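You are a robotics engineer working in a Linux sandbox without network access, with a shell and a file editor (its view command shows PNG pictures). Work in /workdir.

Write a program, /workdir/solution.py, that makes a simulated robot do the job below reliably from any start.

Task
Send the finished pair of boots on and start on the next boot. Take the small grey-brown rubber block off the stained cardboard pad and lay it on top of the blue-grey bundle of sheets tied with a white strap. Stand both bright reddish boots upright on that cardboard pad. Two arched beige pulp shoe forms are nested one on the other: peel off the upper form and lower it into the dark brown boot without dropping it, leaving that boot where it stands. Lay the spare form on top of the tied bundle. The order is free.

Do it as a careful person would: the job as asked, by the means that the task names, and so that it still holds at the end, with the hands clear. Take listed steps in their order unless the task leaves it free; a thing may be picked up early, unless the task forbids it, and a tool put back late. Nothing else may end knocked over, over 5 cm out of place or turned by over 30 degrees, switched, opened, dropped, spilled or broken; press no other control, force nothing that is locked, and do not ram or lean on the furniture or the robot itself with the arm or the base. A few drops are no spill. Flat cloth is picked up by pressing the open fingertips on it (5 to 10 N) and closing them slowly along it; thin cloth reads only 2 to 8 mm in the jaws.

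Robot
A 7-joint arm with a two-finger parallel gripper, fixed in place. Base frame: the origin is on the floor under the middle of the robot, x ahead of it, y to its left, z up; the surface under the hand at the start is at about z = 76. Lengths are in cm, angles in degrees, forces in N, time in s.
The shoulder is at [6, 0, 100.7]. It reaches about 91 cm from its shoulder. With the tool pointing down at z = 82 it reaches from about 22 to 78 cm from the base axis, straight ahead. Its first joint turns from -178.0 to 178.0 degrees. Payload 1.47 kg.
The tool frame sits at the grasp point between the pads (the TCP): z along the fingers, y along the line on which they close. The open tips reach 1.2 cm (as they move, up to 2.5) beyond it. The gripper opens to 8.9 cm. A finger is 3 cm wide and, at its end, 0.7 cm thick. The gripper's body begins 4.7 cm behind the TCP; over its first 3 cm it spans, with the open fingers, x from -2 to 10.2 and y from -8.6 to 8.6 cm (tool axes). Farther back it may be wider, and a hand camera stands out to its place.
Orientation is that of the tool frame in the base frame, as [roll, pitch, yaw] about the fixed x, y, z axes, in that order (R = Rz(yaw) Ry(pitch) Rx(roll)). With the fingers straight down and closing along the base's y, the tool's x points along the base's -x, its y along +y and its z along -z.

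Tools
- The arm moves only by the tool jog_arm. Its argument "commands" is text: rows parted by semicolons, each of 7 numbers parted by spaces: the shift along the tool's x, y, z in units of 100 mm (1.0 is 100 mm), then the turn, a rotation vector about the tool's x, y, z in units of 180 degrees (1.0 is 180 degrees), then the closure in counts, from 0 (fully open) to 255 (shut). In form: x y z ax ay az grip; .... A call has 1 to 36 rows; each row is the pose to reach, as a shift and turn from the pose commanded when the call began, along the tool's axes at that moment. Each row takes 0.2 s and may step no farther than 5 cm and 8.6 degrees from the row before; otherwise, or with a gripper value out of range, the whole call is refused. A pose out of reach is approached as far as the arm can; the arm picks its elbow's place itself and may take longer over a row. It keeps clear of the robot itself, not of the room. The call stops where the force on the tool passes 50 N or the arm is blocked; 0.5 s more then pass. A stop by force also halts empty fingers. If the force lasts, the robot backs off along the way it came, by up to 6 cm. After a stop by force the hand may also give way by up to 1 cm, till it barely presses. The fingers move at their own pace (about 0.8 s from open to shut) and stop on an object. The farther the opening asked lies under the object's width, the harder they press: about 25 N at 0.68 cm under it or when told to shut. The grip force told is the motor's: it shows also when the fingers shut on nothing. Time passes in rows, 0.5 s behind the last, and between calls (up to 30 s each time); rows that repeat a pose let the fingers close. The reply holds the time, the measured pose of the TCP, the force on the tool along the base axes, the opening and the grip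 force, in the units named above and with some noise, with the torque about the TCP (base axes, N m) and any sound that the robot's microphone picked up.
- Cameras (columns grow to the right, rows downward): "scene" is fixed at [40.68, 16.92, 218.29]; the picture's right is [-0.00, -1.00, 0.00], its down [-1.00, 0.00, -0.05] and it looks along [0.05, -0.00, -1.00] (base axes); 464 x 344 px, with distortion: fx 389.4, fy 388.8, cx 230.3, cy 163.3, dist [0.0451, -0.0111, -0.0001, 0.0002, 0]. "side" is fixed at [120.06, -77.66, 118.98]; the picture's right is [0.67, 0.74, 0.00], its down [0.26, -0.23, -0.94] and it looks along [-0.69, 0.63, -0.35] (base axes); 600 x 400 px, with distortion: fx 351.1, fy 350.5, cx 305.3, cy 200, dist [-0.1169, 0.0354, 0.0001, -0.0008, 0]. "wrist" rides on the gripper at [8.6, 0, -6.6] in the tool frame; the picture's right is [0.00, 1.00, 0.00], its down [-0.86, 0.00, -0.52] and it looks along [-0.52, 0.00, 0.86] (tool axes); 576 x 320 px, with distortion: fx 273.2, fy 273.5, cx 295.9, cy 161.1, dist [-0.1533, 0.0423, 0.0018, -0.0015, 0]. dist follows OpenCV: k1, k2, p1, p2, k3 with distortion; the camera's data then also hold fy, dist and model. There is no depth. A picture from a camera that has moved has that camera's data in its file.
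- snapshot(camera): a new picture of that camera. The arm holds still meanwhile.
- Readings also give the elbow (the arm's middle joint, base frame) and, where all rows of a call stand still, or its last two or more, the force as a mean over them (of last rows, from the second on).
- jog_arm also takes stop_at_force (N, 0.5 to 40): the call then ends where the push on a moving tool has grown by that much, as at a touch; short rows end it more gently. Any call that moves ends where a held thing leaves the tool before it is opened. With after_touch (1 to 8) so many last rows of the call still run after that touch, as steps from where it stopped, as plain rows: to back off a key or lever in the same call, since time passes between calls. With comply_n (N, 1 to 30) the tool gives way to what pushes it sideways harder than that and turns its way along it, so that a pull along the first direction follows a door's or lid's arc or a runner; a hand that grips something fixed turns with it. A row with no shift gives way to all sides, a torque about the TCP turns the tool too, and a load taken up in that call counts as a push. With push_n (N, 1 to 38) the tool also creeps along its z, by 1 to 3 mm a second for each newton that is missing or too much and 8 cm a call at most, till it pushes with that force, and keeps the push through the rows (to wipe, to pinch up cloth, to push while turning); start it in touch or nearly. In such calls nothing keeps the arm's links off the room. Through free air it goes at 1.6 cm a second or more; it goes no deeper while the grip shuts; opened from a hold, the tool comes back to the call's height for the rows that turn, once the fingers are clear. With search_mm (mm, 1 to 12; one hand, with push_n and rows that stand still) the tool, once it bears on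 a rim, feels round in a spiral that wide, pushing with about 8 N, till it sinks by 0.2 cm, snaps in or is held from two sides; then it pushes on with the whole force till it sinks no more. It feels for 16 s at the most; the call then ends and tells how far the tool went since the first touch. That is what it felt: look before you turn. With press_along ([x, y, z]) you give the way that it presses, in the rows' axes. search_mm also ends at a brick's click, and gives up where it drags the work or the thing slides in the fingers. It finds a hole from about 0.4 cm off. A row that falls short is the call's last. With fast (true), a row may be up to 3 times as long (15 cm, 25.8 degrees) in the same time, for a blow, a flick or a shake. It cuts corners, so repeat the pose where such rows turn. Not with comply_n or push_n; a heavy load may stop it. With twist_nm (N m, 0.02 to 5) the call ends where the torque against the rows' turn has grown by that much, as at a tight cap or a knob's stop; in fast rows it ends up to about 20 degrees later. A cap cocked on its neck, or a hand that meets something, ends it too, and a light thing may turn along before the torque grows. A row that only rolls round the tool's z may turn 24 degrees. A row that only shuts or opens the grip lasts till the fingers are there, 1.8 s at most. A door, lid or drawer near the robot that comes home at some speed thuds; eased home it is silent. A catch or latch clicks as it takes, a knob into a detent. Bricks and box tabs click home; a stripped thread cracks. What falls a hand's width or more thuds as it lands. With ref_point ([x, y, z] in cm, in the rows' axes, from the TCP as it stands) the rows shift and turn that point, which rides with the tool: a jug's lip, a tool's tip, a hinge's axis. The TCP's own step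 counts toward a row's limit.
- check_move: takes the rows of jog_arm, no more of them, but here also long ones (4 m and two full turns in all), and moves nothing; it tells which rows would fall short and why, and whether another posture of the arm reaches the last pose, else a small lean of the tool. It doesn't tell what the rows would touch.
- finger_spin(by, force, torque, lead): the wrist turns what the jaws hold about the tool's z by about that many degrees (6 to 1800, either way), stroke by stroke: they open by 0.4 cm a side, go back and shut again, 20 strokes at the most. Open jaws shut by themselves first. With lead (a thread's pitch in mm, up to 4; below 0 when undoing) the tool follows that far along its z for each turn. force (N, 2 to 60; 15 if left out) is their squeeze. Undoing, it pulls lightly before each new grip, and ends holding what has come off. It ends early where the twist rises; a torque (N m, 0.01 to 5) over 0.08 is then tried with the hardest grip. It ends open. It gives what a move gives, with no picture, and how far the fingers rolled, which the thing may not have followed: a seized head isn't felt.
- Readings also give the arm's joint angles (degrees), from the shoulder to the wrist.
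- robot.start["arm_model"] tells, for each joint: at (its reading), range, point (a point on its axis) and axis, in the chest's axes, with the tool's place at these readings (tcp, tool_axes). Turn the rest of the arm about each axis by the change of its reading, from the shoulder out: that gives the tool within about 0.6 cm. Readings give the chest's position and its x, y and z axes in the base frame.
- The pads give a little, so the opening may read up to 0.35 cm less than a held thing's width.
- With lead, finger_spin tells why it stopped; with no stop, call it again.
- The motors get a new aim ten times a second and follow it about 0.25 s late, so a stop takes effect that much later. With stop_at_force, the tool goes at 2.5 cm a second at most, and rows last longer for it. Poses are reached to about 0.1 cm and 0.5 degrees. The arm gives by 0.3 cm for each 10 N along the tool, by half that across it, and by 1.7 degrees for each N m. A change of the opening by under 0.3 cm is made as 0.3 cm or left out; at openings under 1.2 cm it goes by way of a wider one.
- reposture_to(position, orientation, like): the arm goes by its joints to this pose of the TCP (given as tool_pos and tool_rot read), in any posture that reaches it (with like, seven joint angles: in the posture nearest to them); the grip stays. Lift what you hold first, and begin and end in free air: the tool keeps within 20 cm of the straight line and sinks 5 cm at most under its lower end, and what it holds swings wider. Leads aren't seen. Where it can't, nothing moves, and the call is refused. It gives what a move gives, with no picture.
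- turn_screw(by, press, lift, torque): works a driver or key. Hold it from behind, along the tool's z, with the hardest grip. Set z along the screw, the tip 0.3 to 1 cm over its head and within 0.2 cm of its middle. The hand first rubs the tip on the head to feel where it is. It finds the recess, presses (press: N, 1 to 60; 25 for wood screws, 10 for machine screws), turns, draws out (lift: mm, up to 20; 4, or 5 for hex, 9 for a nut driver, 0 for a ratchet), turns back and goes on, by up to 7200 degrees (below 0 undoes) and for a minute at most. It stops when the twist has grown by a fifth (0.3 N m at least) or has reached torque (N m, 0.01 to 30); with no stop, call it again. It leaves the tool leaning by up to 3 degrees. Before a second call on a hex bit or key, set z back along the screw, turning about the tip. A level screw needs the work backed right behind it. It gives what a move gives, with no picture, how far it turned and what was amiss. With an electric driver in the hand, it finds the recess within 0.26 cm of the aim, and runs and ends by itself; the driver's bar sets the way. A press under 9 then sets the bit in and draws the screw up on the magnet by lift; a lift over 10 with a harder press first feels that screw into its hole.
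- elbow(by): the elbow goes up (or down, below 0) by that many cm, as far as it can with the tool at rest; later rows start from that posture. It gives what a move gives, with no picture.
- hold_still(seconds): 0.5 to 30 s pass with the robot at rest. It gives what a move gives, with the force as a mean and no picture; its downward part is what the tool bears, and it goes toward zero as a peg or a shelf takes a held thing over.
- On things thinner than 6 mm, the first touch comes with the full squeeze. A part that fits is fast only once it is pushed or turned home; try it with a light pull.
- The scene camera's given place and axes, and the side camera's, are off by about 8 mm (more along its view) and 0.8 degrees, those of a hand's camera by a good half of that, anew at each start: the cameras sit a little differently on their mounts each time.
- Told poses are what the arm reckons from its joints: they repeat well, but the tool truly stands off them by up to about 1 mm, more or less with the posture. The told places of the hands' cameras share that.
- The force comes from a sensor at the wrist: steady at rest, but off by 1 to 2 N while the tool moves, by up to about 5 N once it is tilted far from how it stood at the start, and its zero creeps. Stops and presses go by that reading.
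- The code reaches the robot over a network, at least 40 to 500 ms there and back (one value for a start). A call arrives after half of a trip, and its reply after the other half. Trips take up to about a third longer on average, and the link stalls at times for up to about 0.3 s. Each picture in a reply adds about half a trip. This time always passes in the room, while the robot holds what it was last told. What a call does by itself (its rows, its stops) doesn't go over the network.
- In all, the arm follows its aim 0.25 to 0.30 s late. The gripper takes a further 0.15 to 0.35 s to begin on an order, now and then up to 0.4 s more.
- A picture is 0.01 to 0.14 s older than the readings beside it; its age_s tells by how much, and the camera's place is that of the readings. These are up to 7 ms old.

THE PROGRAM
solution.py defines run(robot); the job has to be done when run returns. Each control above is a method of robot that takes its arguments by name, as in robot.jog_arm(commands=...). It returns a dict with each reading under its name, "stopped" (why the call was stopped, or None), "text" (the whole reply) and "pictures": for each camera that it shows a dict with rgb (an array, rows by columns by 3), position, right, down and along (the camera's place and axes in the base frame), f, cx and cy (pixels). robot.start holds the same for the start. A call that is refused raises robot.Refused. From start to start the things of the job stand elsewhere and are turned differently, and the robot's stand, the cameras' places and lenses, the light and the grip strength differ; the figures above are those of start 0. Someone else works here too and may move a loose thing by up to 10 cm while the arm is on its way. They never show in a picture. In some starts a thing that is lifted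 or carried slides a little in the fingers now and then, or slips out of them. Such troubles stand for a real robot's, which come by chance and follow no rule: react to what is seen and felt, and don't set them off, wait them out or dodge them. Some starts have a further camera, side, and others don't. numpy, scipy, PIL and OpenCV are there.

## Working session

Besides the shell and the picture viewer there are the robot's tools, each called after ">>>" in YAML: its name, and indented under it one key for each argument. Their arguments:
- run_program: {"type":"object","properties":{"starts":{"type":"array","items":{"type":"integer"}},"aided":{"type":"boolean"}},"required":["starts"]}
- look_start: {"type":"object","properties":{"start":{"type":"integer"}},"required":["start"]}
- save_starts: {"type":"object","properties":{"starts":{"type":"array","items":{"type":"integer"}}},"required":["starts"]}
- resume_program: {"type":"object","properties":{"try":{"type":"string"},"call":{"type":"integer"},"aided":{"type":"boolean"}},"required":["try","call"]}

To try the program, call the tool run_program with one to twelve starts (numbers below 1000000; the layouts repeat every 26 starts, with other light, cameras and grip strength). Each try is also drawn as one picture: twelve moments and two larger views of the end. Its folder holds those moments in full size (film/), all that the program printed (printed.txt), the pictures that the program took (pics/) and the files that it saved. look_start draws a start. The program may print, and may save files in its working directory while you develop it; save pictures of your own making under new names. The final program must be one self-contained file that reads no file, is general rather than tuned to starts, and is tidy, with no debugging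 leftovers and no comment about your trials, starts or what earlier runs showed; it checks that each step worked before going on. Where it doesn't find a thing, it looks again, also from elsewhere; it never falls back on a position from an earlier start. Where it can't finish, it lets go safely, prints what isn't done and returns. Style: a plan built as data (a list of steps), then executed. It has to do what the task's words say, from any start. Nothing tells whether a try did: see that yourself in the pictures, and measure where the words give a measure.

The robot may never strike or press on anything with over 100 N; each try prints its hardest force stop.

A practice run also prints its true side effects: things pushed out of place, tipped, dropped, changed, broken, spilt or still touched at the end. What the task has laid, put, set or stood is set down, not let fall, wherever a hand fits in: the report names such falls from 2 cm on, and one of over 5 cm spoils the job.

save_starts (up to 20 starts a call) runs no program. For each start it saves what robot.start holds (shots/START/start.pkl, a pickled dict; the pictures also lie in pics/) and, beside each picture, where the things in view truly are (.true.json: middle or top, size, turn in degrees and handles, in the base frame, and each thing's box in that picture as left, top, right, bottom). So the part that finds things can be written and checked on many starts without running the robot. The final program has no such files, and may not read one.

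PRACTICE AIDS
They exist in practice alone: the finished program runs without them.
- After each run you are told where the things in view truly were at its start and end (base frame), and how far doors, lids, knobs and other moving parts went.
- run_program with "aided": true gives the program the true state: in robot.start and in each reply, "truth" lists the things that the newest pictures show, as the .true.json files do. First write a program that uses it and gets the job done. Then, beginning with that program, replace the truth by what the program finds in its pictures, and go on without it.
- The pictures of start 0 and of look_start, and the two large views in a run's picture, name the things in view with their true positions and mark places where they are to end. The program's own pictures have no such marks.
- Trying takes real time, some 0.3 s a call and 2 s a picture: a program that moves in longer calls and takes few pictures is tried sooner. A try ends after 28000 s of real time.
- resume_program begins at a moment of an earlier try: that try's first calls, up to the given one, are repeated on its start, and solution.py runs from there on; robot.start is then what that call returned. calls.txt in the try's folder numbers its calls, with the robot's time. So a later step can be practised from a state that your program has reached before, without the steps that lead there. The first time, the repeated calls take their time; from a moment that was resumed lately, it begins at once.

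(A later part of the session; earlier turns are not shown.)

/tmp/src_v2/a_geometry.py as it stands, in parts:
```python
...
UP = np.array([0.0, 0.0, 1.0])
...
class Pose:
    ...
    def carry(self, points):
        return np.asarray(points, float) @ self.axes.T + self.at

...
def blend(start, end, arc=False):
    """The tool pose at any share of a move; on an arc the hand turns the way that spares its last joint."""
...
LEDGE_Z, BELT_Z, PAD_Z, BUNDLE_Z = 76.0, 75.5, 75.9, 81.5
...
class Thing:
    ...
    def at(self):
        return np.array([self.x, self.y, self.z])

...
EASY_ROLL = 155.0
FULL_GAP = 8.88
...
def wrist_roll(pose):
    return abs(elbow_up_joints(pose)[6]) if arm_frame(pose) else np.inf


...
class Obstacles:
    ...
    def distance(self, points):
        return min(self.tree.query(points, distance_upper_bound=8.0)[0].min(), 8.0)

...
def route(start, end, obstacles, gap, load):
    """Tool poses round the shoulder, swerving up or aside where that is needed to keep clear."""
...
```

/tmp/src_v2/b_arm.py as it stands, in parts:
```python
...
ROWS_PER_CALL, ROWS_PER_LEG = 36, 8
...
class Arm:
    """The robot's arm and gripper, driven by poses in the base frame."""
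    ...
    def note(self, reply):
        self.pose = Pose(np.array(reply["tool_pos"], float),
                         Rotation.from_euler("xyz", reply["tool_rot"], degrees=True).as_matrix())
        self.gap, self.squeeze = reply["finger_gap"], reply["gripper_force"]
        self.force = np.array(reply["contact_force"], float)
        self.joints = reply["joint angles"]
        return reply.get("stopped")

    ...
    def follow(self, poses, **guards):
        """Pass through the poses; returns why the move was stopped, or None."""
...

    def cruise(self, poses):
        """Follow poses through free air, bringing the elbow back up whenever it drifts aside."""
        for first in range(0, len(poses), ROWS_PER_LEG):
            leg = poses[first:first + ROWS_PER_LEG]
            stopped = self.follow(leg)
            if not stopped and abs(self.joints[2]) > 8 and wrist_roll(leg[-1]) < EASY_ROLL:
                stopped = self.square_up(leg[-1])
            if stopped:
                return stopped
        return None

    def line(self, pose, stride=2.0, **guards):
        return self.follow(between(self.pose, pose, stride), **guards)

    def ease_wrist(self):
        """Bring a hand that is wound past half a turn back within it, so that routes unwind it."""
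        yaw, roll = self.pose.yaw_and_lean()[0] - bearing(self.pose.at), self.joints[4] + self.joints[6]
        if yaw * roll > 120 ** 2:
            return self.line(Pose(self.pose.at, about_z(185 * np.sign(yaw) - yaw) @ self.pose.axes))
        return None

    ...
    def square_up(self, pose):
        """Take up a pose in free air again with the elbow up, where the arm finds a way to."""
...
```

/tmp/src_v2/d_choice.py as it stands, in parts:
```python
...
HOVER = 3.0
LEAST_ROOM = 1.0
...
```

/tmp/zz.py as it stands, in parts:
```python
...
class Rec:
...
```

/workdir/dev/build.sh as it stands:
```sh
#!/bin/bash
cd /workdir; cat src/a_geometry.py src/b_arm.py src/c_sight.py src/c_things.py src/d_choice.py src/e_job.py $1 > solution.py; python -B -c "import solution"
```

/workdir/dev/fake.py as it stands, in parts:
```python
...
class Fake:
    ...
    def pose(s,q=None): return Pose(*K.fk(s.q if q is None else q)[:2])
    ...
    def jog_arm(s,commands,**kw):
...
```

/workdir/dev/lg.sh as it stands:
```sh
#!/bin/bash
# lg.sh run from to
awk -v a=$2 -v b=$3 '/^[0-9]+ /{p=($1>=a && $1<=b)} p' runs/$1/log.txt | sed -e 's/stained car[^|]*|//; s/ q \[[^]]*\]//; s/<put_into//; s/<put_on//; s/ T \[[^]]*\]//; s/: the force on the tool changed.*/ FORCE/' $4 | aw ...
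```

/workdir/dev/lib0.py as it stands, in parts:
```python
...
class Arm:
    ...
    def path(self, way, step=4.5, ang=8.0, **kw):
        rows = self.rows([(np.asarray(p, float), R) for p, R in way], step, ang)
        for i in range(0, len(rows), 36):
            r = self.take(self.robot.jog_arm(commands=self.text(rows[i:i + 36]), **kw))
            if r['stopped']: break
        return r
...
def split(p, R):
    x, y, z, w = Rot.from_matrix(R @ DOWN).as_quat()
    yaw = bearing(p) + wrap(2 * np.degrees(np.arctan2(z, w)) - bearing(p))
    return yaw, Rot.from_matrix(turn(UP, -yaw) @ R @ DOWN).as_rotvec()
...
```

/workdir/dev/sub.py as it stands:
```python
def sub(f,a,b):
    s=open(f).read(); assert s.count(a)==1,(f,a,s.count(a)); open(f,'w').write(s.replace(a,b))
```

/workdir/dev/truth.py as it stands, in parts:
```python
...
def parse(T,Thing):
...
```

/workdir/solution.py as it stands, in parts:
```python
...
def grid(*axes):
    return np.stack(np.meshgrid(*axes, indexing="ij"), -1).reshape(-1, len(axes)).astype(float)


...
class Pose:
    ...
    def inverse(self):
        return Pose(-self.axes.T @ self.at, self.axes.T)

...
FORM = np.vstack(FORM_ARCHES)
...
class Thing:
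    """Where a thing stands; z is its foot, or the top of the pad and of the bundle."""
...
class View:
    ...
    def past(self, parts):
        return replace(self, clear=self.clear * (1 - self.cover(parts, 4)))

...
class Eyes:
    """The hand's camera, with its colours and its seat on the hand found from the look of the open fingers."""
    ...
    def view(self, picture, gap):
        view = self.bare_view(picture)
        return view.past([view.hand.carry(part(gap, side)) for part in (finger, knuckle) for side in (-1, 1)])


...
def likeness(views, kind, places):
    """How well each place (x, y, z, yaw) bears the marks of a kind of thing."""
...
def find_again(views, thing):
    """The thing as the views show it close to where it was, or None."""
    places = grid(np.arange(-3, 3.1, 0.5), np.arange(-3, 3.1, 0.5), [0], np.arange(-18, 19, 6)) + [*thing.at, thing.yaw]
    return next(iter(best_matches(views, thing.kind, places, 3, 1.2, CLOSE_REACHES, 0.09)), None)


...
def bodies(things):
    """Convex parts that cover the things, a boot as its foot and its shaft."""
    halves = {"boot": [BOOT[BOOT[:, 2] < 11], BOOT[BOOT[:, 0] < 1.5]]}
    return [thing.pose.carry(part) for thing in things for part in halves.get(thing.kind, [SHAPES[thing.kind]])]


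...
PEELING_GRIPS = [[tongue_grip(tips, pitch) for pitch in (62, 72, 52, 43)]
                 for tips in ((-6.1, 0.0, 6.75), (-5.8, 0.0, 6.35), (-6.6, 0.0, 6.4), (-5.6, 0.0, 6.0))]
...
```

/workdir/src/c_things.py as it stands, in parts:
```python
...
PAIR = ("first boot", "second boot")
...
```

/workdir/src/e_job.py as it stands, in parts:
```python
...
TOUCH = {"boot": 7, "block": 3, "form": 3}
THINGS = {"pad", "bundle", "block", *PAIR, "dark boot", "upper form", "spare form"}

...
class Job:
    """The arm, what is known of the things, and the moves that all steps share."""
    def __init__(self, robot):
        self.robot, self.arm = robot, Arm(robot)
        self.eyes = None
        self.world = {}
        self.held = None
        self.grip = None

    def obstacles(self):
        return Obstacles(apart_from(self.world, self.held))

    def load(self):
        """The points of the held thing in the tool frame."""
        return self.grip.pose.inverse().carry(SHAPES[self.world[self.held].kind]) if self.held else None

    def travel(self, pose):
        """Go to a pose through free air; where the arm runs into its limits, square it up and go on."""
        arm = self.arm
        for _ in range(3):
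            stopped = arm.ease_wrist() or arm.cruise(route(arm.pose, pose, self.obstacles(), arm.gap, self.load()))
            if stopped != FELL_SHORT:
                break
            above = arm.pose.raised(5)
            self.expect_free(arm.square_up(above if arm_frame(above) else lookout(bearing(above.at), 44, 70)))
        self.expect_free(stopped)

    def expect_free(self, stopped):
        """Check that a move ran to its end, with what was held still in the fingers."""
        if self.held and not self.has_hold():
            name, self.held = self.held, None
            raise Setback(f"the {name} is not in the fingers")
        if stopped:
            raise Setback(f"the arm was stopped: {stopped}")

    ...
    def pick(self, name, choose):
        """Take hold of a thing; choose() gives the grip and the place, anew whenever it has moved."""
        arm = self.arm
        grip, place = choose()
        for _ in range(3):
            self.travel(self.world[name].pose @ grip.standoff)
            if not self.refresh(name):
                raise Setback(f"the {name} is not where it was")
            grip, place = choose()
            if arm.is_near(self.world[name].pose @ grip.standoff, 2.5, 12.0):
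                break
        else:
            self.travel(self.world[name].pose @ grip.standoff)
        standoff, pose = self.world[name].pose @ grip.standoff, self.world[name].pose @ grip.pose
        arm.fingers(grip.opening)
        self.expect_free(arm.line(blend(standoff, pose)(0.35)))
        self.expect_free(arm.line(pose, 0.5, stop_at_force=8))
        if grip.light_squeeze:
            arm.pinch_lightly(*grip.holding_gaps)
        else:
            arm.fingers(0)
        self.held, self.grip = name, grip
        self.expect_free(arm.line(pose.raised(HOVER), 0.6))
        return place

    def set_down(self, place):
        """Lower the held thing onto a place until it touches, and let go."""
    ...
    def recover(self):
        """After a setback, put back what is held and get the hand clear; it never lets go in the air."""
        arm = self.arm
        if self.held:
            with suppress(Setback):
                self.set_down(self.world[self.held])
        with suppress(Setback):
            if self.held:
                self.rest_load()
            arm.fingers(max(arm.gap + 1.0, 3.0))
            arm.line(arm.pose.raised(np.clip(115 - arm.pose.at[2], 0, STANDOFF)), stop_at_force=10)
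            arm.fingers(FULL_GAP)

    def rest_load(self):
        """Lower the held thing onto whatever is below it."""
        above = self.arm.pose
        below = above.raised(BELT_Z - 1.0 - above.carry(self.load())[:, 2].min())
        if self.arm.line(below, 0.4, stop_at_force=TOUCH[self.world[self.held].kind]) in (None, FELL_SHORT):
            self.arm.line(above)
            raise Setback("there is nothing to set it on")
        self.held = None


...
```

```bash
cd /workdir; W=230 dev/lg.sh 052_start999999 66 92; echo; W=230 dev/lg.sh 051_start1058 50 100 | grep -v '^#' | head -70
```

```text
66 _f<cruise<travel<pick t 126.0 [55.21, -1.79, 104.02] F [0.1, 0.0, 0.0] gap 8.85 0.0 
67 _f<cruise<travel<pick t 127.5 [44.23, -1.37, 100.87] F [0.1, 0.0, -0.3] gap 8.85 0.0 
68 picture<refresh<pick<_p shot 10
#seen first boot [ 45.58  -1.53  76.   -17.77]
69 _f<cruise<travel<pick t 130.9 [40.78, 3.99, 101.01] F [0.3, -0.2, 0.0] gap 8.85 0.0 
70 square_up<cruise<travel<pick<_p t 132.2 [40.73, 4.02, 100.97] F [0.3, -0.1, -0.1] gap 8.85 0.0 
71 picture<refresh<pick<_p shot 11
#seen first boot [ 45.55  -1.5   76.   -17.69]
72 fingers<pick<_p t 135.8 [40.74, 4.02, 100.99] F [0.2, -0.2, -0.1] gap 3.0 0.1 
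73 _f<line<pick<_p t 136.8 [40.62, 3.97, 97.78] F [0.2, 0.0, -0.2] gap 3.0 0.0 
74 _f<line<pick<_p t 139.9 [40.63, 3.97, 91.84] F [0.4, -0.1, -0.2] gap 3.0 0.0 
75 fingers<pick<_p t 141.6 [40.63, 4.01, 91.85] F [0.7, -0.6, -0.1] gap 0.57 27.0 
76 _f<line<pick<_p t 143.5 [40.61, 4.01, 94.97] F [0.4, -0.1, -4.2] gap 0.57 26.4 
77 _f<cruise<travel<set_down t 145.2 [40.63, 4.0, 94.94] F [0.3, -0.4, 0.1] gap 2.07 0.1 
78 _f<cruise<travel<set_down t 147.6 [62.96, 7.85, 94.76] F [-1.6, -0.3, -0.7] gap 0.36 26.2 
79 square_up<cruise<travel<set_down t 148.7 [62.95, 7.86, 94.85] F [-0.1, -0.9, -3.2] gap 0.33 25.5 
80 _f<cruise<travel<set_down t 151.0 [81.68, 14.15, 95.21] F [-2.8, 1.3, 2.4] gap 0.39 25.8 
81 picture<check_grip<set_down shot 12
#grip first boot [ 0.  0. -0.  0.  0. -0.]
82 _f<set_down t 152.7 [81.72, 14.34, 95.08] F [-1.9, 0.1, 0.6] gap 0.39 25.9 stopped in row 4 FORCE
83 _f<line<set_down t 154.0 [81.69, 14.33, 98.07] F [-0.1, -0.1, -3.9] gap 0.33 25.9 
84 _f<cruise<travel<set_down t 158.0 [59.96, 8.14, 96.41] F [-0.2, 0.5, -1.6] gap 0.36 25.7 
85 _f<cruise<travel<set_down t 160.3 [40.83, 4.0, 95.37] F [6.4, 0.6, 7.3] gap 0.36 25.9 
86 picture<check_grip<set_down<recover shot 13
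#grip first boot [ 0.  0. -0.  0.  0. -0.]
87 _f<set_down<recover t 161.8 [40.7, 4.0, 95.36] F [-0.6, 0.3, -0.2] gap 0.36 25.2 stopped in row 3 FORCE
88 _f<line<set_down<recover t 163.1 [40.71, 3.97, 98.37] F [-0.3, 0.1, -3.8] gap 0.33 25.8 
89 _f<line<rest_load<recover t 165.6 [40.71, 4.05, 95.6] F [-0.2, 1.0, -0.5] gap 0.33 25.6 stopped in row 9 FORCE
90 fingers<recover t 166.9 [40.74, 3.95, 95.64] F [0.1, -0.1, -0.3] gap 3.0 0.1 
91 _f<line<recover t 171.2 [40.67, 3.96, 104.62] F [0.4, -0.3, -0.3] gap 3.0 0.1 
92 fingers<recover t 172.9 [40.68, 3.95, 104.6] F [0.4, -0.3, -0.5] gap 8.85 0.0 

50 picture<refresh shot 7
51 cruise<travel<look_at t 88.0 [55.38, 43.72, 98.79] F [0.6, 0.3, -0.6] gap 8.87 0.1 
52 cruise<travel<look_at t 90.6 [69.66, 23.77, 103.13] F [0.3, -0.4, -0.2] gap 8.87 0.1 
53 cruise<travel<look_at t 93.1 [76.08, -0.63, 107.57] F [0.2, -0.4, 0.2] gap 8.87 0.1 
54 square_up<cruise<travel<look_at t 94.3 [76.1, -0.5, 107.54] F [0.0, 0.2, 0.1] gap 8.87 0.1 
55 cruise<travel<look_at t 96.1 [75.4, -16.66, 110.27] F [-0.3, 0.2, -0.1] gap 8.87 0.2 
56 picture<look_at shot 8
57 cruise<travel<pick t 100.3 [53.54, -14.27, 104.43] F [0.3, 0.2, -0.2] gap 8.87 0.1 
58 square_up<cruise<travel<pick t 101.3 [53.6, -14.28, 104.45] F [0.3, -0.3, -0.1] gap 8.87 0.0 
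59 cruise<travel<pick t 103.1 [40.26, -11.57, 100.88] F [0.3, -0.1, 0.2] gap 8.87 0.0 
60 picture<refresh<pick shot 9
61 fingers<pick t 107.1 [40.29, -11.58, 100.9] F [0.4, -0.1, 0.3] gap 2.96 0.1 
62 line<pick t 108.3 [40.38, -11.54, 97.73] F [0.4, -0.1, -0.1] gap 2.96 0.0 
63 line<pick t 111.5 [40.32, -11.44, 91.84] F [0.3, -0.1, -0.3] gap 2.96 0.0 
64 fingers<pick t 113.0 [40.28, -11.48, 91.84] F [-0.1, -0.3, 0.0] gap 0.51 27.5 
65 line<pick t 114.9 [40.3, -11.43, 94.83] F [0.1, -0.1, -4.8] gap 0.51 27.2 
66 cruise<travel<set_down t 117.3 [62.76, -8.8, 94.74] F [0.4, 0.0, -4.5] gap 0.51 27.5 
67 square_up<cruise<travel<set_down t 118.5 [62.72, -8.64, 94.72] F [0.3, -0.1, -4.6] gap 0.51 27.2 
68 cruise<travel<set_down t 120.5 [79.29, -1.96, 94.89] F [0.3, -0.2, -3.7] gap 0.51 27.3 
69 picture<check_grip<set_down shot 10
70 set_down t 124.7 [79.22, -1.81, 91.86] F [-0.1, 1.0, -1.8] gap 0.51 26.9 stopped in row 16 FORCE
71 fingers<let_go<set_down t 126.0 [79.24, -1.9, 91.82] F [0.3, -0.1, -0.1] gap 3.0 0.1 
72 line<let_go<set_down t 128.3 [79.01, -2.02, 100.84] F [0.7, -0.3, -0.2] gap 3.0 0.1 
73 fingers<let_go<set_down t 130.1 [79.01, -2.04, 100.91] F [0.5, -0.1, -0.1] gap 8.87 0.0 
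74 picture<refresh shot 11
75 cruise<travel<look_at t 133.2 [75.38, -16.6, 110.26] F [0.2, -0.1, -0.4] gap 8.87 0.2 
76 picture<look_at shot 12
77 cruise<travel<pick t 136.2 [54.08, -26.83, 105.3] F [0.5, 0.1, -0.3] gap 8.87 0.1 
78 cruise<travel<pick t 139.1 [35.85, -27.69, 100.99] F [0.0, -0.3, 0.0] gap 8.87 0.1 
79 picture<refresh<pick shot 13
80 fingers<pick t 141.1 [35.87, -27.69, 100.98] F [0.1, -0.2, 0.0] gap 2.96 0.1 
81 line<pick t 142.3 [36.02, -27.51, 97.78] F [0.0, -0.1, -0.1] gap 2.96 0.1 
82 line<pick t 145.4 [36.03, -27.44, 91.87] F [0.3, 0.1, 0.0] gap 2.96 0.0 
83 fingers<pick t 146.9 [36.01, -27.44, 91.92] F [0.5, 0.5, 0.4] gap 0.51 26.4 
84 line<pick t 148.7 [36.0, -27.47, 94.85] F [0.0, 0.1, -5.4] gap 0.51 26.7 
85 cruise<travel<set_down t 151.3 [57.75, -30.36, 94.79] F [0.3, 0.1, -4.4] gap 0.51 26.7 
86 cruise<travel<set_down t 154.3 [78.22, -26.3, 95.0] F [0.0, 0.0, -4.8] gap 0.51 26.6 
87 picture<check_grip<set_down shot 14
88 set_down t 158.4 [78.37, -26.09, 91.94] F [-0.4, -0.9, -0.8] gap 0.51 26.6 stopped in row 16 FORCE
89 fingers<let_go<set_down t 160.6 [78.33, -26.1, 91.77] F [0.0, 0.2, -0.1] gap 3.0 0.1 
90 line<let_go<set_down t 163.0 [78.65, -25.66, 100.89] F [0.0, 0.0, 0.0] gap 3.0 0.1 
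91 fingers<let_go<set_down t 165.0 [78.65, -25.66, 100.93] F [0.1, 0.1, 0.0] gap 8.83 0.0 
92 picture<refresh shot 15
93 cruise<travel<look_at<peel_off t 167.8 [55.55, -35.63, 100.52] F [0.2, -0.3, 0.2] gap 8.83 0.1 
94 square_up<cruise<travel<look_at<peel_off t 168.9 [55.55, -35.69, 100.67] F [0.1, -0.5, 0.2] gap 8.83 0.0 
95 cruise<travel<look_at<peel_off t 171.0 [36.14, -35.9, 94.66] F [0.1, 0.2, 0.2] gap 8.83 0.1 
96 square_up<cruise<travel<look_at<peel_off t 172.1 [36.13, -35.99, 94.71] F [0.1, 0.4, 0.0] gap 8.83 0.0 
97 picture<look_at<peel_off shot 16
98 cruise<travel<pick<peel_off t 175.1 [34.38, -41.08, 94.15] F [-0.3, 0.2, -0.4] gap 8.83 0.0 
99 square_up<cruise<travel<pick<peel_off t 176.5 [34.41, -41.09, 94.19] F [-0.2, 0.2, -0.4] gap 8.83 0.0 
100 cruise<travel<pick<peel_off t 177.7 [33.71, -42.3, 93.88] F [0.1, 0.2, -0.2] gap 8.83 0.0 
```

```bash
cd /workdir; cat dev/sub.py; sed -n 1,60p dev/fake.py; cat dev/fk.sh; grep "#seen pad" runs/052_start999999/log.txt | head -3
```

```text
def sub(f,a,b):
    s=open(f).read(); assert s.count(a)==1,(f,a,s.count(a)); open(f,'w').write(s.replace(a,b))
"""Offline arm simulation: min-norm IK, true clearances. usage: fake.py seed moved layouts..."""
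import sys,time,io,contextlib,collections; sys.path[:0]=['dev','.']
from q2 import *
import solution as S
LIM=K.lim.copy(); LIM[3,0]=22
def ik(q,pose,it=8,lam=1.0):
    q=q.copy()
    for _ in range(it):
        pp,RR,P,W=K.fk(q); e=np.r_[pose.at-pp,30*Rotation.from_matrix(pose.axes@RR.T).as_rotvec()]
        if np.linalg.norm(e)<.05: break
        J=np.vstack([np.cross(W,pp-P).T,30*W.T])
        for k in range(2):
            d=np.degrees(J.T@np.linalg.solve(J@J.T+lam*np.eye(6),e)); d*=min(1,8/np.abs(d).max())
            hit=((q+d<LIM[:,0])|(q+d>LIM[:,1]))
            if not hit.any(): break
            J[:,hit]=0
        q=np.clip(q+d,LIM[:,0],LIM[:,1])
    return q,np.linalg.norm(e)
POST=grid([-11.0,-9.0],[15.5,17.5],np.arange(76,160,3)); PT=cKDTree(POST)
class Fake:
    class Refused(Exception): pass
    def __init__(s,i,rng,moved):
        s.rng=rng; s.W=truth.parse(truth.raw(i),Thing); s.W['upper form']=replace(s.W['spare form'],z=76.4); s.W['spare form']=replace(s.W['spare form'],z=76.)
        W=s.W; s.note=''
        if moved: s.move(moved)
        if abs(bearing(W['first boot'].at)-bearing(W['pad'].at))>abs(bearing(W['second boot'].at)-bearing(W['pad'].at)): W['first boot'],W['second boot']=W['second boot'],W['first boot']
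        s.q=np.array(pickle.load(open(f'shots/{rng.integers(26)}/start.pkl','rb'))['joint angles']); s.gap=8.88; s.sq=0; s.n=0
        s.worst={}; s.trace=[]; s.start=s.reply()
    def move(s,which):
        W=s.W; ly=W['spare form'].yaw-10; f0=W['spare form']
        for _ in range(300):
            n=s.rng.choice(['block','first boot','second boot','dark boot','spare form']) if which=='any' else which
            d=s.rng.uniform(4,10)*heading(s.rng.uniform(0,360)); t=replace(W[n],x=W[n].x+d[0],y=W[n].y+d[1],yaw=W[n].yaw+s.rng.uniform(-25,25))
            if n=='block':
                if W['pad'].margin(t.points)<0 or np.hypot(t.x-6,t.y)>87: continue
            elif abs(d@heading(ly))>4 or Obstacles([u for k,u in W.items() if k!=n and not(u.kind==t.kind=='form')]).distance(t.points)<1.5: continue
            W[n]=t
            if n=='spare form': W['upper form']=replace(t,z=76.4)
            s.note=n; return
    def pose(s,q=None): return Pose(*K.fk(s.q if q is None else q)[:2])
    def reply(s,stopped=None):
        p=s.pose(); s.n+=1
        if hasattr(s,'job'): s.trace.append((s.n,s.tag(),p.at.round(1),s.q.round().astype(int)))
        return {'tool_pos':p.at,'tool_rot':Rotation.from_matrix(p.axes).as_euler('xyz',degrees=True),'finger_gap':s.gap,'gripper_force':s.sq,'contact_force':[0,0,0],'joint angles':s.q.tolist(),'stopped':stopped}
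    def tag(s):
        fr=sys._getframe(2); st=[]
        while fr and fr.f_code.co_name!='run':
            if 'solution' in fr.f_code.co_filename and fr.f_code.co_name not in('jog','follow','cruise','advance','put_on','put_into','<genexpr>'): st.append(fr.f_code.co_name)
            if fr.f_code.co_name=='advance': st.append(fr.f_locals['step'].thing[:5])
            fr=fr.f_back
        return '<'.join(st)
    def rec(s,k,v):
        if v<s.worst.get(k,(99,))[0]: s.worst[k]=(round(float(v),1),s.n+1,s.tag())
    def check(s,q):
        j=s.job; p=s.pose(q); tag=s.tag()
        key=(j.held,tuple(s.W.values()))
        if getattr(s,'key',None)!=key: s.key=key; s.tree=cKDTree(np.vstack([t.points for k,t in s.W.items() if k not in('pad',j.held)]))
        B=true_balls(q); s.rec('arm',min(s.tree.query(B)[0].min(),B[:,2].min()-76)-5); s.rec('post',PT.query(B)[0].min()-5)
        if 'travel' in tag:
            H=hand_balls(s.gap); s.rec('hand',(s.tree.query(p.carry(H[:,:3]))[0]-H[:,3]).min())
#!/bin/bash
cd /workdir; export OMP_NUM_THREADS=1 OPENBLAS_NUM_THREADS=1
python dev/fake.py $1 $2 $(seq 0 12) > /tmp/a 2>&1 & python dev/fake.py $1 $2 $(seq 13 25) > /tmp/b 2>&1; wait; cat /tmp/a /tmp/b | sed 's/travel<//g'
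#seen pad [85.65 -3.   75.9  97.32]
#seen pad [85.75 -2.97 75.9  97.45]
#seen pad [ 94.69  -3.52  75.9  -90.18]
```

View /workdir/start0/pics/000_side.png

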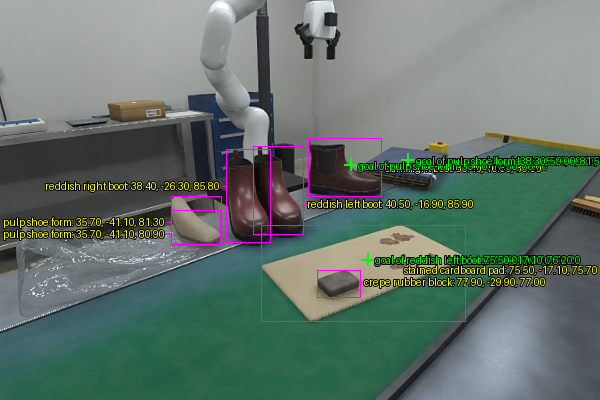

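```bash
cd /workdir; rm -rf /tmp/src_v3; cp -r src /tmp/src_v3; cat > /tmp/e.py <<'EOF'
import sys; sys.path.insert(0,'dev')
from sub import sub
sub('src/b_arm.py','''    def cruise(self, poses):
        """Follow poses through free air, bringing the elbow back up whenever it drifts aside."""
        for first in range(0, len(poses), ROWS_PER_LEG):
            leg = poses[first:first + ROWS_PER_LEG]
            stopped = self.follow(leg)
            if not stopped and abs(self.joints[2]) > 8 and wrist_roll(leg[-1]) < EASY_ROLL:
                stopped = self.square_up(leg[-1])
            if stopped:
                return stopped
        return None
''','''    def keep_elbow_up(self, pose):
        return self.square_up(pose) if abs(self.joints[2]) > 8 and wrist_roll(pose) < EASY_ROLL else None
''')
sub('src/e_job.py','''            stopped = arm.ease_wrist() or arm.cruise(route(''','''            stopped = arm.ease_wrist() or self.cruise(route(''')
sub('src/e_job.py','''    def expect_free(self, stopped):
''','''    def cruise(self, poses):
        """Follow a route leg by leg; a boot goes slowly, and no farther once its weight is off the hand."""
        arm, guards = self.arm, {"stop_at_force": 3} if self.held in PAIR else {}
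        for first in range(0, len(poses), ROWS_PER_LEG):
            if self.held in PAIR and self.empty_force[2] - arm.force[2] < LEAST_BOOT_WEIGHT:
                return "the boot does not hang free"
            leg = poses[first:first + ROWS_PER_LEG]
            if stopped := arm.follow(leg, **guards) or arm.keep_elbow_up(leg[-1]):
                return stopped
        return None

    def expect_free(self, stopped):
''')
sub('src/e_job.py','''        self.grip = None

''','''        self.grip = None
        self.empty_force = self.arm.force

''')
sub('src/e_job.py','''        self.expect_free(arm.line(blend(standoff, pose)(0.35)))
''','''        self.expect_free(arm.line(blend(standoff, pose)(0.35)))
        self.empty_force = arm.force
''')
sub('src/e_job.py','''THINGS = {''','''LEAST_BOOT_WEIGHT = 2.0
THINGS = {''')
sub('src/e_job.py','''        if self.held:
            with suppress(Setback):
                self.set_down(self.world[self.held])
''','''        if self.held and not (self.held in PAIR and self.can_stand_here()):
            with suppress(Setback):
                self.set_down(self.world[self.held])
''')
sub('src/e_job.py','''    def rest_load(self):
''','''    def can_stand_here(self):
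        """Whether the held thing hangs low over a free spot."""
        points = self.arm.pose.carry(self.load())
        height = points[:, 2].min() - LEDGE_Z
        return height < 3 * HOVER and self.obstacles().distance(points - height * UP) > LEAST_ROOM

    def rest_load(self):
''')
sub('src/e_job.py','"""After a setback, put back what is held and get','"""After a setback, put down what is held and get')
EOF
python /tmp/e.py; sed -n 60,140p dev/fake.py
```

```text
            H=hand_balls(s.gap); s.rec('hand',(s.tree.query(p.carry(H[:,:3]))[0]-H[:,3]).min())
            if j.held: L=p.carry(j.load()); s.rec('load',min(s.tree.query(L)[0].min(),L[:,2].min()-76))
    def jog_arm(s,commands,**kw):
        p0=s.pose()
        for row in commands.split(';'):
            r=np.array(row.split(),float); q,e=ik(s.q,p0@Pose(r[:3]*10,Rotation.from_rotvec(r[3:6]*np.pi).as_matrix()),20)
            s.q=q; s.check(q)
            if e>1: s.rec('short',-e); break
        want=8.88*(1-r[6]/255); p=s.pose(); tip=p.backed(-2).at; w=0
        for k,t in s.W.items():
            l=t.pose.inverse().carry(tip)
            if t.kind=='block' and np.linalg.norm(l)<3.5: w=7.4 if abs(p.axes[:,1]@heading(t.yaw))>.7 else 5
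            if t.kind=='boot' and np.linalg.norm(l-[-6.8,0,13])<6 and l[2]<16: w=.5
            if t.kind=='form' and abs(l[0])<8 and abs(l[1])<1.5 and l[2]<8: w=5.4
        if s.job.held: w=s.w
        s.w=w; s.gap=max(want,w); s.sq=min(25,25*max(w-want,0))
        return s.reply('force' if 'stop_at_force' in kw and s.tag().startswith('set_down') else None)
    def reposture_to(s,position,orientation,like):
        goal=Pose(np.array(position),Rotation.from_euler('xyz',orientation,degrees=True).as_matrix())
        q,e=ik(np.clip(like,LIM[:,0],LIM[:,1]),goal,40)
        if e>.2: raise s.Refused()
        p0=s.pose(); ts=np.linspace(0,1,9)[1:]; ps=[s.pose(s.q+t*(q-s.q)) for t in ts]
        if min(p.at[2] for p in ps)<min(p0.at[2],goal.at[2])-5: s.rec('refused',0); raise s.Refused()
        for t,p in zip(ts,ps): s.check(s.q+t*(q-s.q)); s.rec('wander',-np.linalg.norm(p.at-p0.at-t*(goal.at-p0.at)))
        s.q=q; return s.reply()
    def snapshot(s,camera): return {'pictures':{'wrist':None}}
    def seen(s,t,sd): n=s.rng.normal(size=3)*sd; return replace(t,x=t.x+n[0],y=t.y+n[1],yaw=t.yaw+4*n[2])
J0=S.Job
def simulate(i,seed,moved):
    F=Fake(i,np.random.default_rng([seed,i]),moved)
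    class J(J0):
        def __init__(s,r): super().__init__(r); F.job=s; s.eyes=type('E',(),{'view':lambda *a:None})()
        def view_past_load(s,p): return None
        def refresh(s,name,pictures=None):
            if pictures is not None and len(pictures)<1+(name=='dark boot'): F.rec('views',len(pictures))
            s.world[name]=F.seen(F.W[name],.12); return True
        def check_grip(s): pass
        def let_go(s,place,*a): F.W[s.held]=place; super().let_go(place,*a)
    S.Job=J; S.find_things=lambda v,k:{n:F.seen(t,.35) for n,t in F.W.items()}; S.holds_form=S.hides_toe=lambda *a:True
    out=io.StringIO()
    with contextlib.redirect_stdout(out): S.run(F)
    return F,out.getvalue()
if __name__=='__main__':
    seed=int(sys.argv[1]); moved=sys.argv[2].strip('-'); v='v' in sys.argv
    for i in [int(a) for a in sys.argv[3:] if a!='v'] or range(26):
        t0=time.time(); F,out=simulate(i,seed,moved)
        if v:
            for t in F.trace: print(*t)
        lim=dict(arm=2,post=0.5,hand=1.5,load=.5,wander=-3.5,short=0,refused=1,views=2)
        print(i,F.note,'m%.1f'%min(F.W['pad'].margin(F.W[n].points) for n in PAIR),'n%d %.0fs'%(F.n,time.time()-t0),*['%s %s'%(k,' '.join(map(str,w)))+' |' for k,w in F.worst.items() if w[0]<lim[k]],' '.join(dict.fromkeys(out.replace('All done.','').strip().split('\n')))[:400],flush=True)
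```

```bash
cd /workdir; cat > /tmp/e.py <<'EOF'
import sys; sys.path.insert(0,'dev')
from sub import sub
sub('dev/fake.py',"'contact_force':[0,0,0]","'contact_force':[0,0,-4.2*(hasattr(s,'job') and s.job.held in PAIR)]")
EOF
python /tmp/e.py
cat > dev/z_dist2.py <<'EOF'

_follow,_init=Arm.follow,Job.__init__
class D: pass
def _i(job,robot):
    _init(job,robot); D.job=job; D.rng=np.random.default_rng(int(robot.start['pictures']['wrist']['rgb'].sum())); D.left=[int(D.rng.integers(0,10)) for _ in range(2)]
def _f(arm,poses,**kw):
    if D.job.held in PAIR and kw.get('stop_at_force')==3 and D.left:
        k=D.left[0]
        if k<len(poses):
            D.left.pop(0)
            if k and (s:=_follow(arm,poses[:k],**kw)): return s
            low=arm.pose.carry(D.job.load())[:,2].min()-76
            print('~slip',Rec.me.n,D.job.held,arm.pose.at.round(),'height %.1f'%low)
            c=max(round(255*(1-(arm.gap+1.5)/FULL_GAP)),0); Rec.me.jog_arm(commands=f'0 0 0 0 0 0 {c}'); arm.note(Rec.me.jog_arm(commands='0 0 0 0 0 0 255'))
            if D.left: D.left[0]+=8
            return 'force (made up)'
        D.left[0]-=len(poses)
    return _follow(arm,poses,**kw)
Arm.follow,Job.__init__=_f,_i
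EOF
cat dev/z_rec.py dev/z_dist2.py > /tmp/zz.py; dev/build.sh /tmp/zz.py
```

```text
(no output)
```

>>> run_program:
  starts: [999999,300001,410002,520003]

```text
start 999999: the program ran to its end; ended at 514 s after 285 calls; force stops 0; side effects: none; picture: runs/053_start999999/film.png
truly, at the start (base frame, cm): crepe rubber block middle [92.3, -14.3, 77.0], turned 97.0 degrees; tied sheet bundle top [39.5, 56.9, 81.5], turned 65.0 degrees; reddish right boot middle [43.3, -11.4, 85.8], turned -23.0 degrees; stained cardboard pad middle [85.8, -3.0, 75.7], turned 97.0 degrees; reddish left boot middle [45.6, -1.7, 85.9], turned -18.0 degrees; pulp shoe form middle [40.7, -26.1, 81.3], turned 10.0 degrees; dark right boot middle [42.9, 16.1, 85.8], turned 10.0 degrees; pulp shoe form middle [40.7, -26.1, 80.9], turned 10.0 degrees
truly, at the end (base frame, cm): crepe rubber block middle [41.6, 67.3, 82.6], turned 156.0 degrees; tied sheet bundle top [39.5, 56.9, 81.5], turned 65.0 degrees; reddish right boot middle [86.1, -12.9, 85.7], turned -46.0 degrees; stained cardboard pad middle [85.9, -3.0, 75.7], turned 97.0 degrees; reddish left boot middle [84.2, 6.8, 85.7], turned -46.0 degrees; pulp shoe form middle [41.1, 15.7, 86.7], turned 11.0 degrees; dark right boot middle [42.9, 16.1, 85.8], turned 10.0 degrees; pulp shoe form middle [36.8, 51.6, 86.4], turned -160.0 degrees
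~slip 70 first boot [41.  4. 95.] height 2.9
Setback in 'stand one reddish boot on the pad': the arm was stopped: force (made up).
!STOP 73 _f<line<rest_load<recover stopped in row 3: the force on the tool changed by as much as was aske
~slip 115 first boot [76. 12. 95.] height 2.7
Setback in 'stand one reddish boot on the pad': the arm was stopped: force (made up).
!STOP 118 _f<line<rest_load<recover stopped in row 3: the force on the tool changed by as much as was aske
!MOVED 143 first boot [33.9  6.4  0. ]
All done.

start 300001: the program ran to its end; ended at 498 s after 264 calls; force stops 0; side effects: none; picture: runs/053_start300001/film.png
truly, at the start (base frame, cm): crepe rubber block middle [92.3, -14.3, 77.0], turned 97.0 degrees; tied sheet bundle top [39.5, 56.9, 81.5], turned 65.0 degrees; reddish right boot middle [43.3, -11.4, 85.8], turned -23.0 degrees; stained cardboard pad middle [85.8, -3.0, 75.7], turned 97.0 degrees; reddish left boot middle [45.5, -1.4, 85.9], turned -21.0 degrees; pulp shoe form middle [40.7, -26.1, 81.3], turned 10.0 degrees; dark right boot middle [42.9, 16.1, 85.8], turned 10.0 degrees; pulp shoe form middle [40.7, -26.1, 80.9], turned 10.0 degrees
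truly, at the end (base frame, cm): crepe rubber block middle [41.6, 67.9, 82.6], turned 156.0 degrees; tied sheet bundle top [39.5, 56.9, 81.5], turned 65.0 degrees; reddish right boot middle [86.0, -12.8, 85.7], turned -48.0 degrees; stained cardboard pad middle [85.8, -3.0, 75.7], turned 97.0 degrees; reddish left boot middle [82.5, 8.7, 85.7], turned -25.0 degrees; pulp shoe form middle [41.0, 15.7, 86.7], turned 10.0 degrees; dark right boot middle [42.9, 16.1, 85.8], turned 10.0 degrees; pulp shoe form middle [36.8, 52.1, 86.4], turned -159.0 degrees
~slip 65 first boot [41.  4. 95.] height 3.0
Setback in 'stand one reddish boot on the pad': the arm was stopped: force (made up).
!STOP 68 _f<line<rest_load<recover stopped in row 3: the force on the tool changed by as much as was aske
~slip 109 first boot [79. 15. 95.] height 2.8
Setback in 'stand one reddish boot on the pad': the arm was stopped: force (made up).
!STOP 112 _f<line<rest_load<recover stopped in row 4: the force on the tool changed by as much as was aske
!MOVED 137 first boot [37.3  9.7  0. ]
All done.

start 410002: the program ran to its end; ended at 535 s after 285 calls; force stops 0; side effects: none; picture: runs/053_start410002/film.png
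truly, at the start (base frame, cm): crepe rubber block middle [56.5, -59.3, 77.0], turned 51.0 degrees; tied sheet bundle top [66.9, 13.4, 81.5], turned -116.0 degrees; reddish right boot middle [15.6, -38.7, 85.8], turned -68.0 degrees; stained cardboard pad middle [60.2, -46.9, 75.7], turned 51.0 degrees; reddish left boot middle [23.8, -33.5, 85.9], turned -61.0 degrees; pulp shoe form middle [3.3, -47.2, 81.3], turned -35.0 degrees; dark right boot middle [34.6, -18.9, 85.8], turned -35.0 degrees
truly, at the end (base frame, cm): crepe rubber block middle [68.3, 21.7, 82.6], turned 94.0 degrees; tied sheet bundle top [66.9, 13.4, 81.5], turned -116.0 degrees; reddish right boot middle [54.4, -54.5, 85.7], turned -91.0 degrees; stained cardboard pad middle [60.2, -46.8, 75.7], turned 51.0 degrees; reddish left boot middle [66.7, -39.0, 85.7], turned -91.0 degrees; pulp shoe form middle [33.0, -18.0, 86.7], turned -35.0 degrees; dark right boot middle [34.6, -18.9, 85.8], turned -35.0 degrees; pulp shoe form middle [63.0, 6.5, 86.4], turned 4.0 degrees
~slip 60 first boot [ 24. -26.  95.] height 3.0
Setback in 'stand one reddish boot on the pad': the arm was stopped: force (made up).
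!STOP 63 _f<line<rest_load<recover stopped in row 2: the force on the tool changed by as much as was aske
~slip 103 first boot [ 51. -35.  95.] height 2.9
Setback in 'stand one reddish boot on the pad': the arm was stopped: force (made up).
!STOP 106 _f<line<rest_load<recover stopped in row 3: the force on the tool changed by as much as was aske
!MOVED 128 first boot [32.6 -6.3  0. ]
All done.

start 520003: the program ran to its end; ended at 566 s after 286 calls; force stops 0; side effects: none; picture: runs/053_start520003/film.png
truly, at the start (base frame, cm): crepe rubber block middle [70.0, 7.0, 77.0], turned -90.0 degrees; tied sheet bundle top [46.3, 60.5, 81.5], turned 86.0 degrees; reddish right boot middle [48.4, -11.3, 85.8], turned -23.0 degrees; stained cardboard pad middle [75.0, -5.0, 75.7], turned -90.0 degrees; reddish left boot middle [50.5, -1.9, 85.9], turned -16.0 degrees; pulp shoe form middle [45.7, -26.1, 81.3], turned 10.0 degrees; dark right boot middle [47.9, 16.1, 85.8], turned 10.0 degrees; pulp shoe form middle [45.7, -26.1, 80.9], turned 10.0 degrees
truly, at the end (base frame, cm): crepe rubber block middle [44.6, 68.8, 82.6], turned 42.0 degrees; tied sheet bundle top [46.3, 60.5, 81.5], turned 86.0 degrees; reddish right boot middle [76.8, -12.9, 85.7], turned 69.0 degrees; stained cardboard pad middle [75.0, -5.0, 75.7], turned -90.0 degrees; reddish left boot middle [67.7, -1.6, 85.7], turned -92.0 degrees; pulp shoe form middle [46.1, 15.7, 86.7], turned 10.0 degrees; dark right boot middle [47.9, 16.1, 85.8], turned 10.0 degrees; pulp shoe form middle [45.6, 52.7, 86.4], turned -153.0 degrees
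~slip 81 first boot [57.  6. 98.] height 5.9
Setback in 'stand one reddish boot on the pad': the first boot is not in the fingers.
!MOVED 107 first boot [10.3  2.4  0. ]
~slip 128 first boot [72.  4. 98.] height 5.8
Setback in 'stand one reddish boot on the pad': the first boot is not in the fingers.
!MOVED 156 first boot [ 6.9 -1.9  0. ]
!GRIP 177 second boot [ 0.  0. -0. -0.  0.  0.]
All done.
```

View /workdir/runs/053_start520003/film.png

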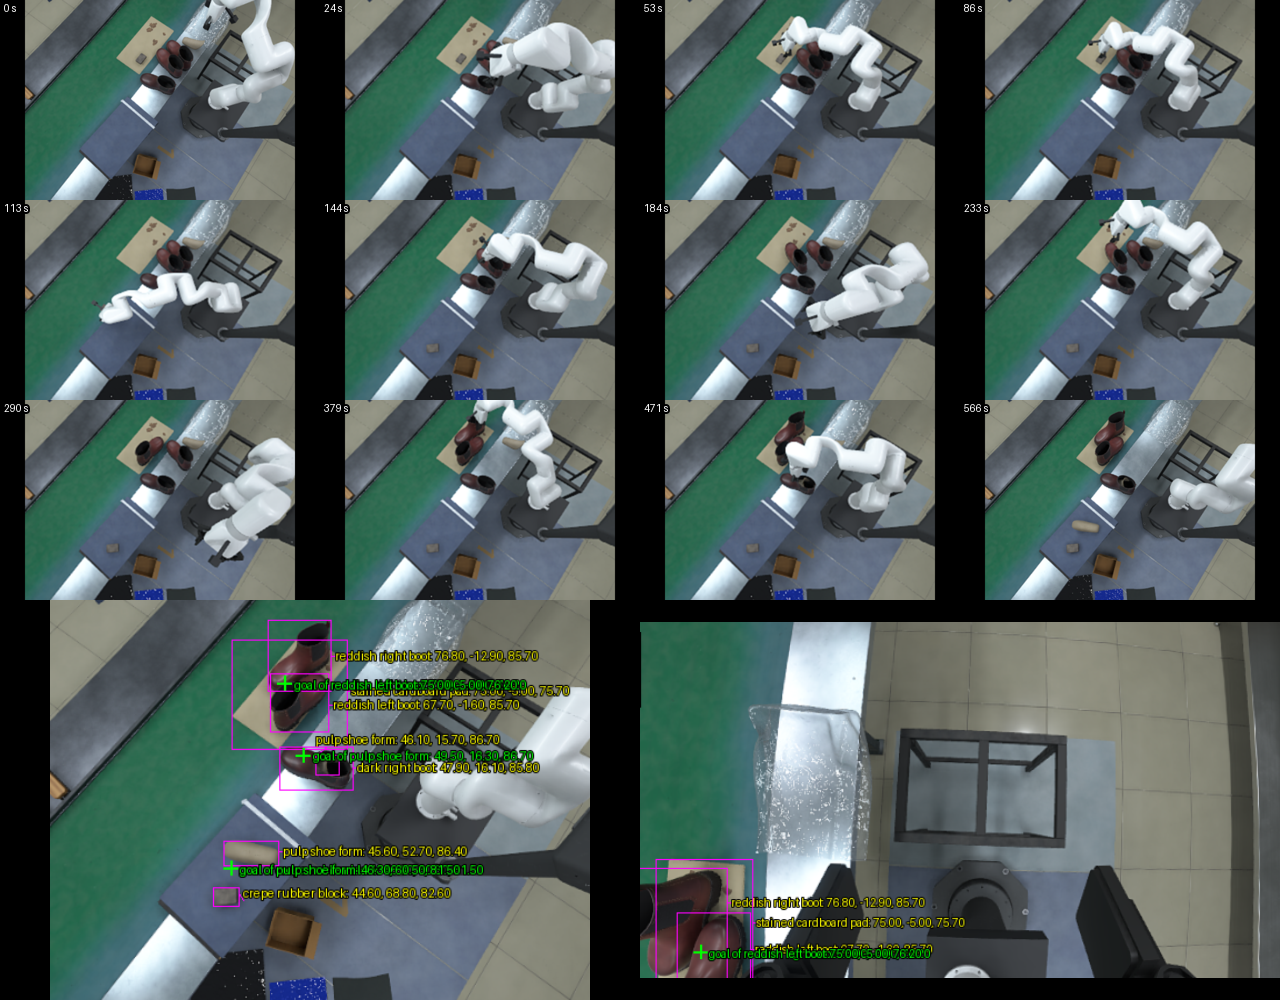

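```bash
cd /workdir; W=200 dev/lg.sh 053_start520003 166 183
```

```text
166 _f<cruise<travel<pick t 336.4 [43.79, -5.24, 100.74] F [0.1, 0.0, 0.9] gap 8.88 0.1 
167 picture<refresh<pick shot 25
#seen second boot [ 48.38 -11.55  76.   -23.61]
168 fingers<pick t 339.0 [43.8, -5.21, 100.79] F [0.1, -0.1, 1.1] gap 3.04 0.0 
169 _f<line<pick t 340.3 [43.79, -5.44, 97.63] F [0.0, -0.3, 0.7] gap 3.04 0.0 
170 _f<line<pick t 343.7 [43.83, -5.5, 91.74] F [-0.1, 0.1, 0.9] gap 3.04 0.0 
171 fingers<pick t 345.3 [43.82, -5.52, 91.77] F [-0.6, -0.7, 1.2] gap 0.49 22.8 
172 _f<line<pick t 347.2 [43.76, -5.47, 94.72] F [0.0, -0.1, -3.6] gap 0.49 22.8 
173 _f<cruise<travel<set_down t 359.1 [52.92, -12.88, 103.71] F [-0.6, -0.4, -3.2] gap 0.49 23.0 
174 square_up<keep_elbow_up<cruise<travel<set_down t 360.5 [52.97, -12.91, 103.66] F [-0.2, 0.1, -3.4] gap 0.49 23.3 
175 _f<cruise<travel<set_down t 368.6 [69.4, -17.34, 103.13] F [-0.5, 0.0, -3.5] gap 0.49 22.7 
176 _f<cruise<travel<set_down t 373.1 [70.99, -17.65, 94.66] F [-0.3, -0.2, -3.5] gap 0.49 23.0 
177 picture<check_grip<set_down shot 26
#grip second boot [ 0.  0. -0. -0.  0.  0.]
178 _f<set_down t 377.9 [71.03, -17.66, 91.66] F [-0.1, -0.7, -1.7] gap 0.49 23.3 stopped in row 16 FORCE
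179 fingers<let_go<set_down t 379.4 [71.1, -17.57, 91.68] F [-0.4, -0.3, 1.0] gap 3.0 0.0 
180 _f<line<let_go<set_down t 382.1 [71.07, -17.79, 100.54] F [-0.1, -0.5, 0.3] gap 3.0 0.0 
181 fingers<let_go<set_down t 384.3 [71.06, -17.78, 100.57] F [0.0, 0.0, 1.0] gap 8.84 0.0 
182 picture<refresh shot 27
#seen second boot [ 76.99 -13.06  75.9   67.75]
183 _f<cruise<travel<look_at t 387.8 [57.5, -22.56, 101.28] F [-0.2, 0.1, 1.4] gap 8.84 0.0 
```

```bash
cd /workdir; dev/build.sh; cat dev/ev5.py | head -40; for r in runs/04[5-9]_* runs/05[0-3]_*; do n=$(grep -c "set_down<peel_off" $r/log.txt 2>/dev/null); [ "${n:-0}" -gt 0 ] && echo $r $n $(grep "look_at<peel_off.* shot" $r/log.txt | awk '{print $1":"$NF}'); done
```

```text
"""scores of close looks in recorded runs"""
import sys,glob,pickle,re,collections; sys.path[:0]=['dev','.']
import solution as S
from solution import *
KIND=lambda n:n.split()[-1]
res=collections.defaultdict(list)
for run in sorted(sum([glob.glob(a) for a in sys.argv[1:]],[])):
    sh=pickle.load(open(run+'/myshots.pkl','rb')); eyes=Eyes([s['pic'] for s in sh[:5]]); W={}; cur=[]; tag=''
    for l in open(run+'/log.txt'):
        if m:=re.match(r'\d+ (\S+) shot (\d+)',l):
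            s=sh[int(m.group(2))]; cur=(cur if s['tag']=='dark boot' and cur and cur[-1]['tag']=='dark boot' else [])+[s]; tag=m.group(1)
        elif l.startswith('#seen'):
            k=l[6:l.index('[')-1]; t=W[k]=Thing(KIND(k),*map(float,l[l.index('[')+1:l.index(']')].split()))
            if 'survey' in tag: continue
            boots=bodies(o for o in W.values() if o.kind=='boot'!=t.kind); V=[eyes.view(s['pic'],s['gap']).past(boots) for s in cur]
            if cur[0]['gap']<7: V=[v.past([v.hand.carry(PEELING_GRIPS[0][0].pose.inverse().carry(FORM))]) for v in V]
            look=LOOKS[t.kind]; b,b4=[align(V,look.parts,look.colour,t.pose,np.array([.01,.01,0,0,0,.01]),(r,))[1] for r in (3,4.5)]; lk=likeness(V,t.kind,np.r_[t.at,t.yaw][None])[0]
            res[(k if 'dark' in k else t.kind,'<'.join(tag.split('<')[1:3]),cur[0]['gap']<7)].append((round(b*b*lk,2),round(b,2),round(b4,2),run[5:].replace('start',''),cur[0]['n']))
for k,v in res.items(): print(*k,len(v),'med %.2f'%np.median([x[0] for x in v]),*['| %.2f b%.2f/%.2f %s n%d'%x for x in sorted(v)[:3]])
runs/045_start1041 18 75:15 93:18 169:35 237:58 257:64 275:67 284:69 333:81 352:84 361:86 401:93 420:96 429:98
runs/047_start1052 10 102:17 120:20 134:22 184:29 202:32
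runs/047_start1055 7 94:15 114:18 125:20 175:27 193:30
```

```bash
cd /workdir; cat > /tmp/t.py <<'EOF'
import sys,glob,pickle,re; sys.path[:0]=['dev','.']
from solution import *
for run,ks in (('runs/047_start1052',(20,32)),('runs/047_start1055',(18,30)),('runs/045_start1041',(67,84,96))):
    sh=pickle.load(open(run+'/myshots.pkl','rb')); eyes=Eyes([s['pic'] for s in sh[:5]]); W={}
    for l in open(run+'/log.txt'):
        if (m:=re.match(r'\d+ (\S+) shot (\d+)',l)) and int(m.group(2)) in ks:
            s=sh[int(m.group(2))]; t=W['spare form']
            v=eyes.view(s['pic'],s['gap']).past(bodies(o for o in W.values() if o.kind=='boot'))
            v=v.past([v.hand.carry(PEELING_GRIPS[0][0].pose.inverse().carry(FORM))])
            places = grid(np.arange(-3, 3.1, 0.5), np.arange(-3, 3.1, 0.5), [0], np.arange(-18, 19, 6)) + [*t.at, t.yaw]
            print(run,m.group(2),s['gap'],find_again([v],t),likeness([v],'form',places).max().round(3))
        elif l.startswith('#seen'):
            k=l[6:l.index('[')-1]; W[k]=Thing(k.split()[-1],*map(float,l[l.index('[')+1:l.index(']')].split()))
EOF
python /tmp/t.py; awk 'length>120{print FILENAME": "FNR": "length}' src/*; python -m pyflakes solution.py 2>&1 | head; python - <<'EOF'
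import ast,re,collections
s=open('/workdir/solution.py').read(); t=ast.parse(s)
names=set()
for n in ast.walk(t):
    if isinstance(n,(ast.FunctionDef,ast.ClassDef)): names.add(n.name)
    if isinstance(n,ast.Name) and isinstance(n.ctx,ast.Store): names.add(n.id)
    if isinstance(n,ast.alias): names.add(n.asname or n.name)
    if isinstance(n,ast.arg): names.add(n.arg)
print([n for n in names if len(re.findall(r'\b'+re.escape(n)+r'\b',s))<2])
EOF
```

```text
runs/047_start1052 20 5.36 None 0.057
runs/047_start1052 32 5.48 Thing(kind='form', x=np.float64(53.887369655439116), y=np.float64(3.6576635705360943), z=np.float64(76.0), yaw=np.float64(55.893208122689074)) 0.961
runs/047_start1055 18 5.27 None 0.05
runs/047_start1055 30 5.47 Thing(kind='form', x=np.float64(40.71903042274267), y=np.float64(-40.76197553229218), z=np.float64(76.0), yaw=np.float64(9.965299399997507)) 0.982
runs/045_start1041 67 5.17 None 0.028
runs/045_start1041 84 5.21 None 0.031
runs/045_start1041 96 5.17 None 0.065
src/c_sight.py: 89: 122
src/c_sight.py: 132: 123
src/c_sight.py: 152: 121
src/c_things.py: 88: 121
src/e_job.py: 110: 121
python3.13: No module named pyflakes
['__matmul__', 'run']
```

```bash
cd /workdir; dev/fk.sh 11 -
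```

```text
0  m0.8 n160 7s post 0.1 99 look_at<upper | 
1  m1.4 n164 7s 
2  m1.2 n179 8s 
3  m0.8 n156 7s 
4  m0.8 n160 8s 
5  m0.8 n159 7s 
6  m0.8 n160 8s arm 1.7 28 fingers<pick<block | 
7  m0.1 n160 8s 
8  m1.4 n159 7s 
9  m-0.1 n153 8s 
10  m-0.0 n193 12s arm 1.2 43 set_down<block | 
11  m1.3 n170 8s 
12  m1.0 n149 7s 
13  m0.8 n162 8s wander -8.1 39 square_up<keep_elbow_up<set_down<block | 
14  m-0.3 n179 8s 
15  m0.9 n161 6s 
16  m1.3 n151 6s 
17  m0.8 n165 7s 
18  m1.3 n154 7s 
19  m0.2 n159 9s 
20  m0.8 n159 7s 
21  m-0.7 n173 12s post -0.2 75 line<pick<secon | 
22  m0.8 n161 7s 
23  m0.9 n177 10s 
24  m-0.0 n163 7s 
25  m0.0 n154 10s post 0.0 95 look_at<upper | 
```

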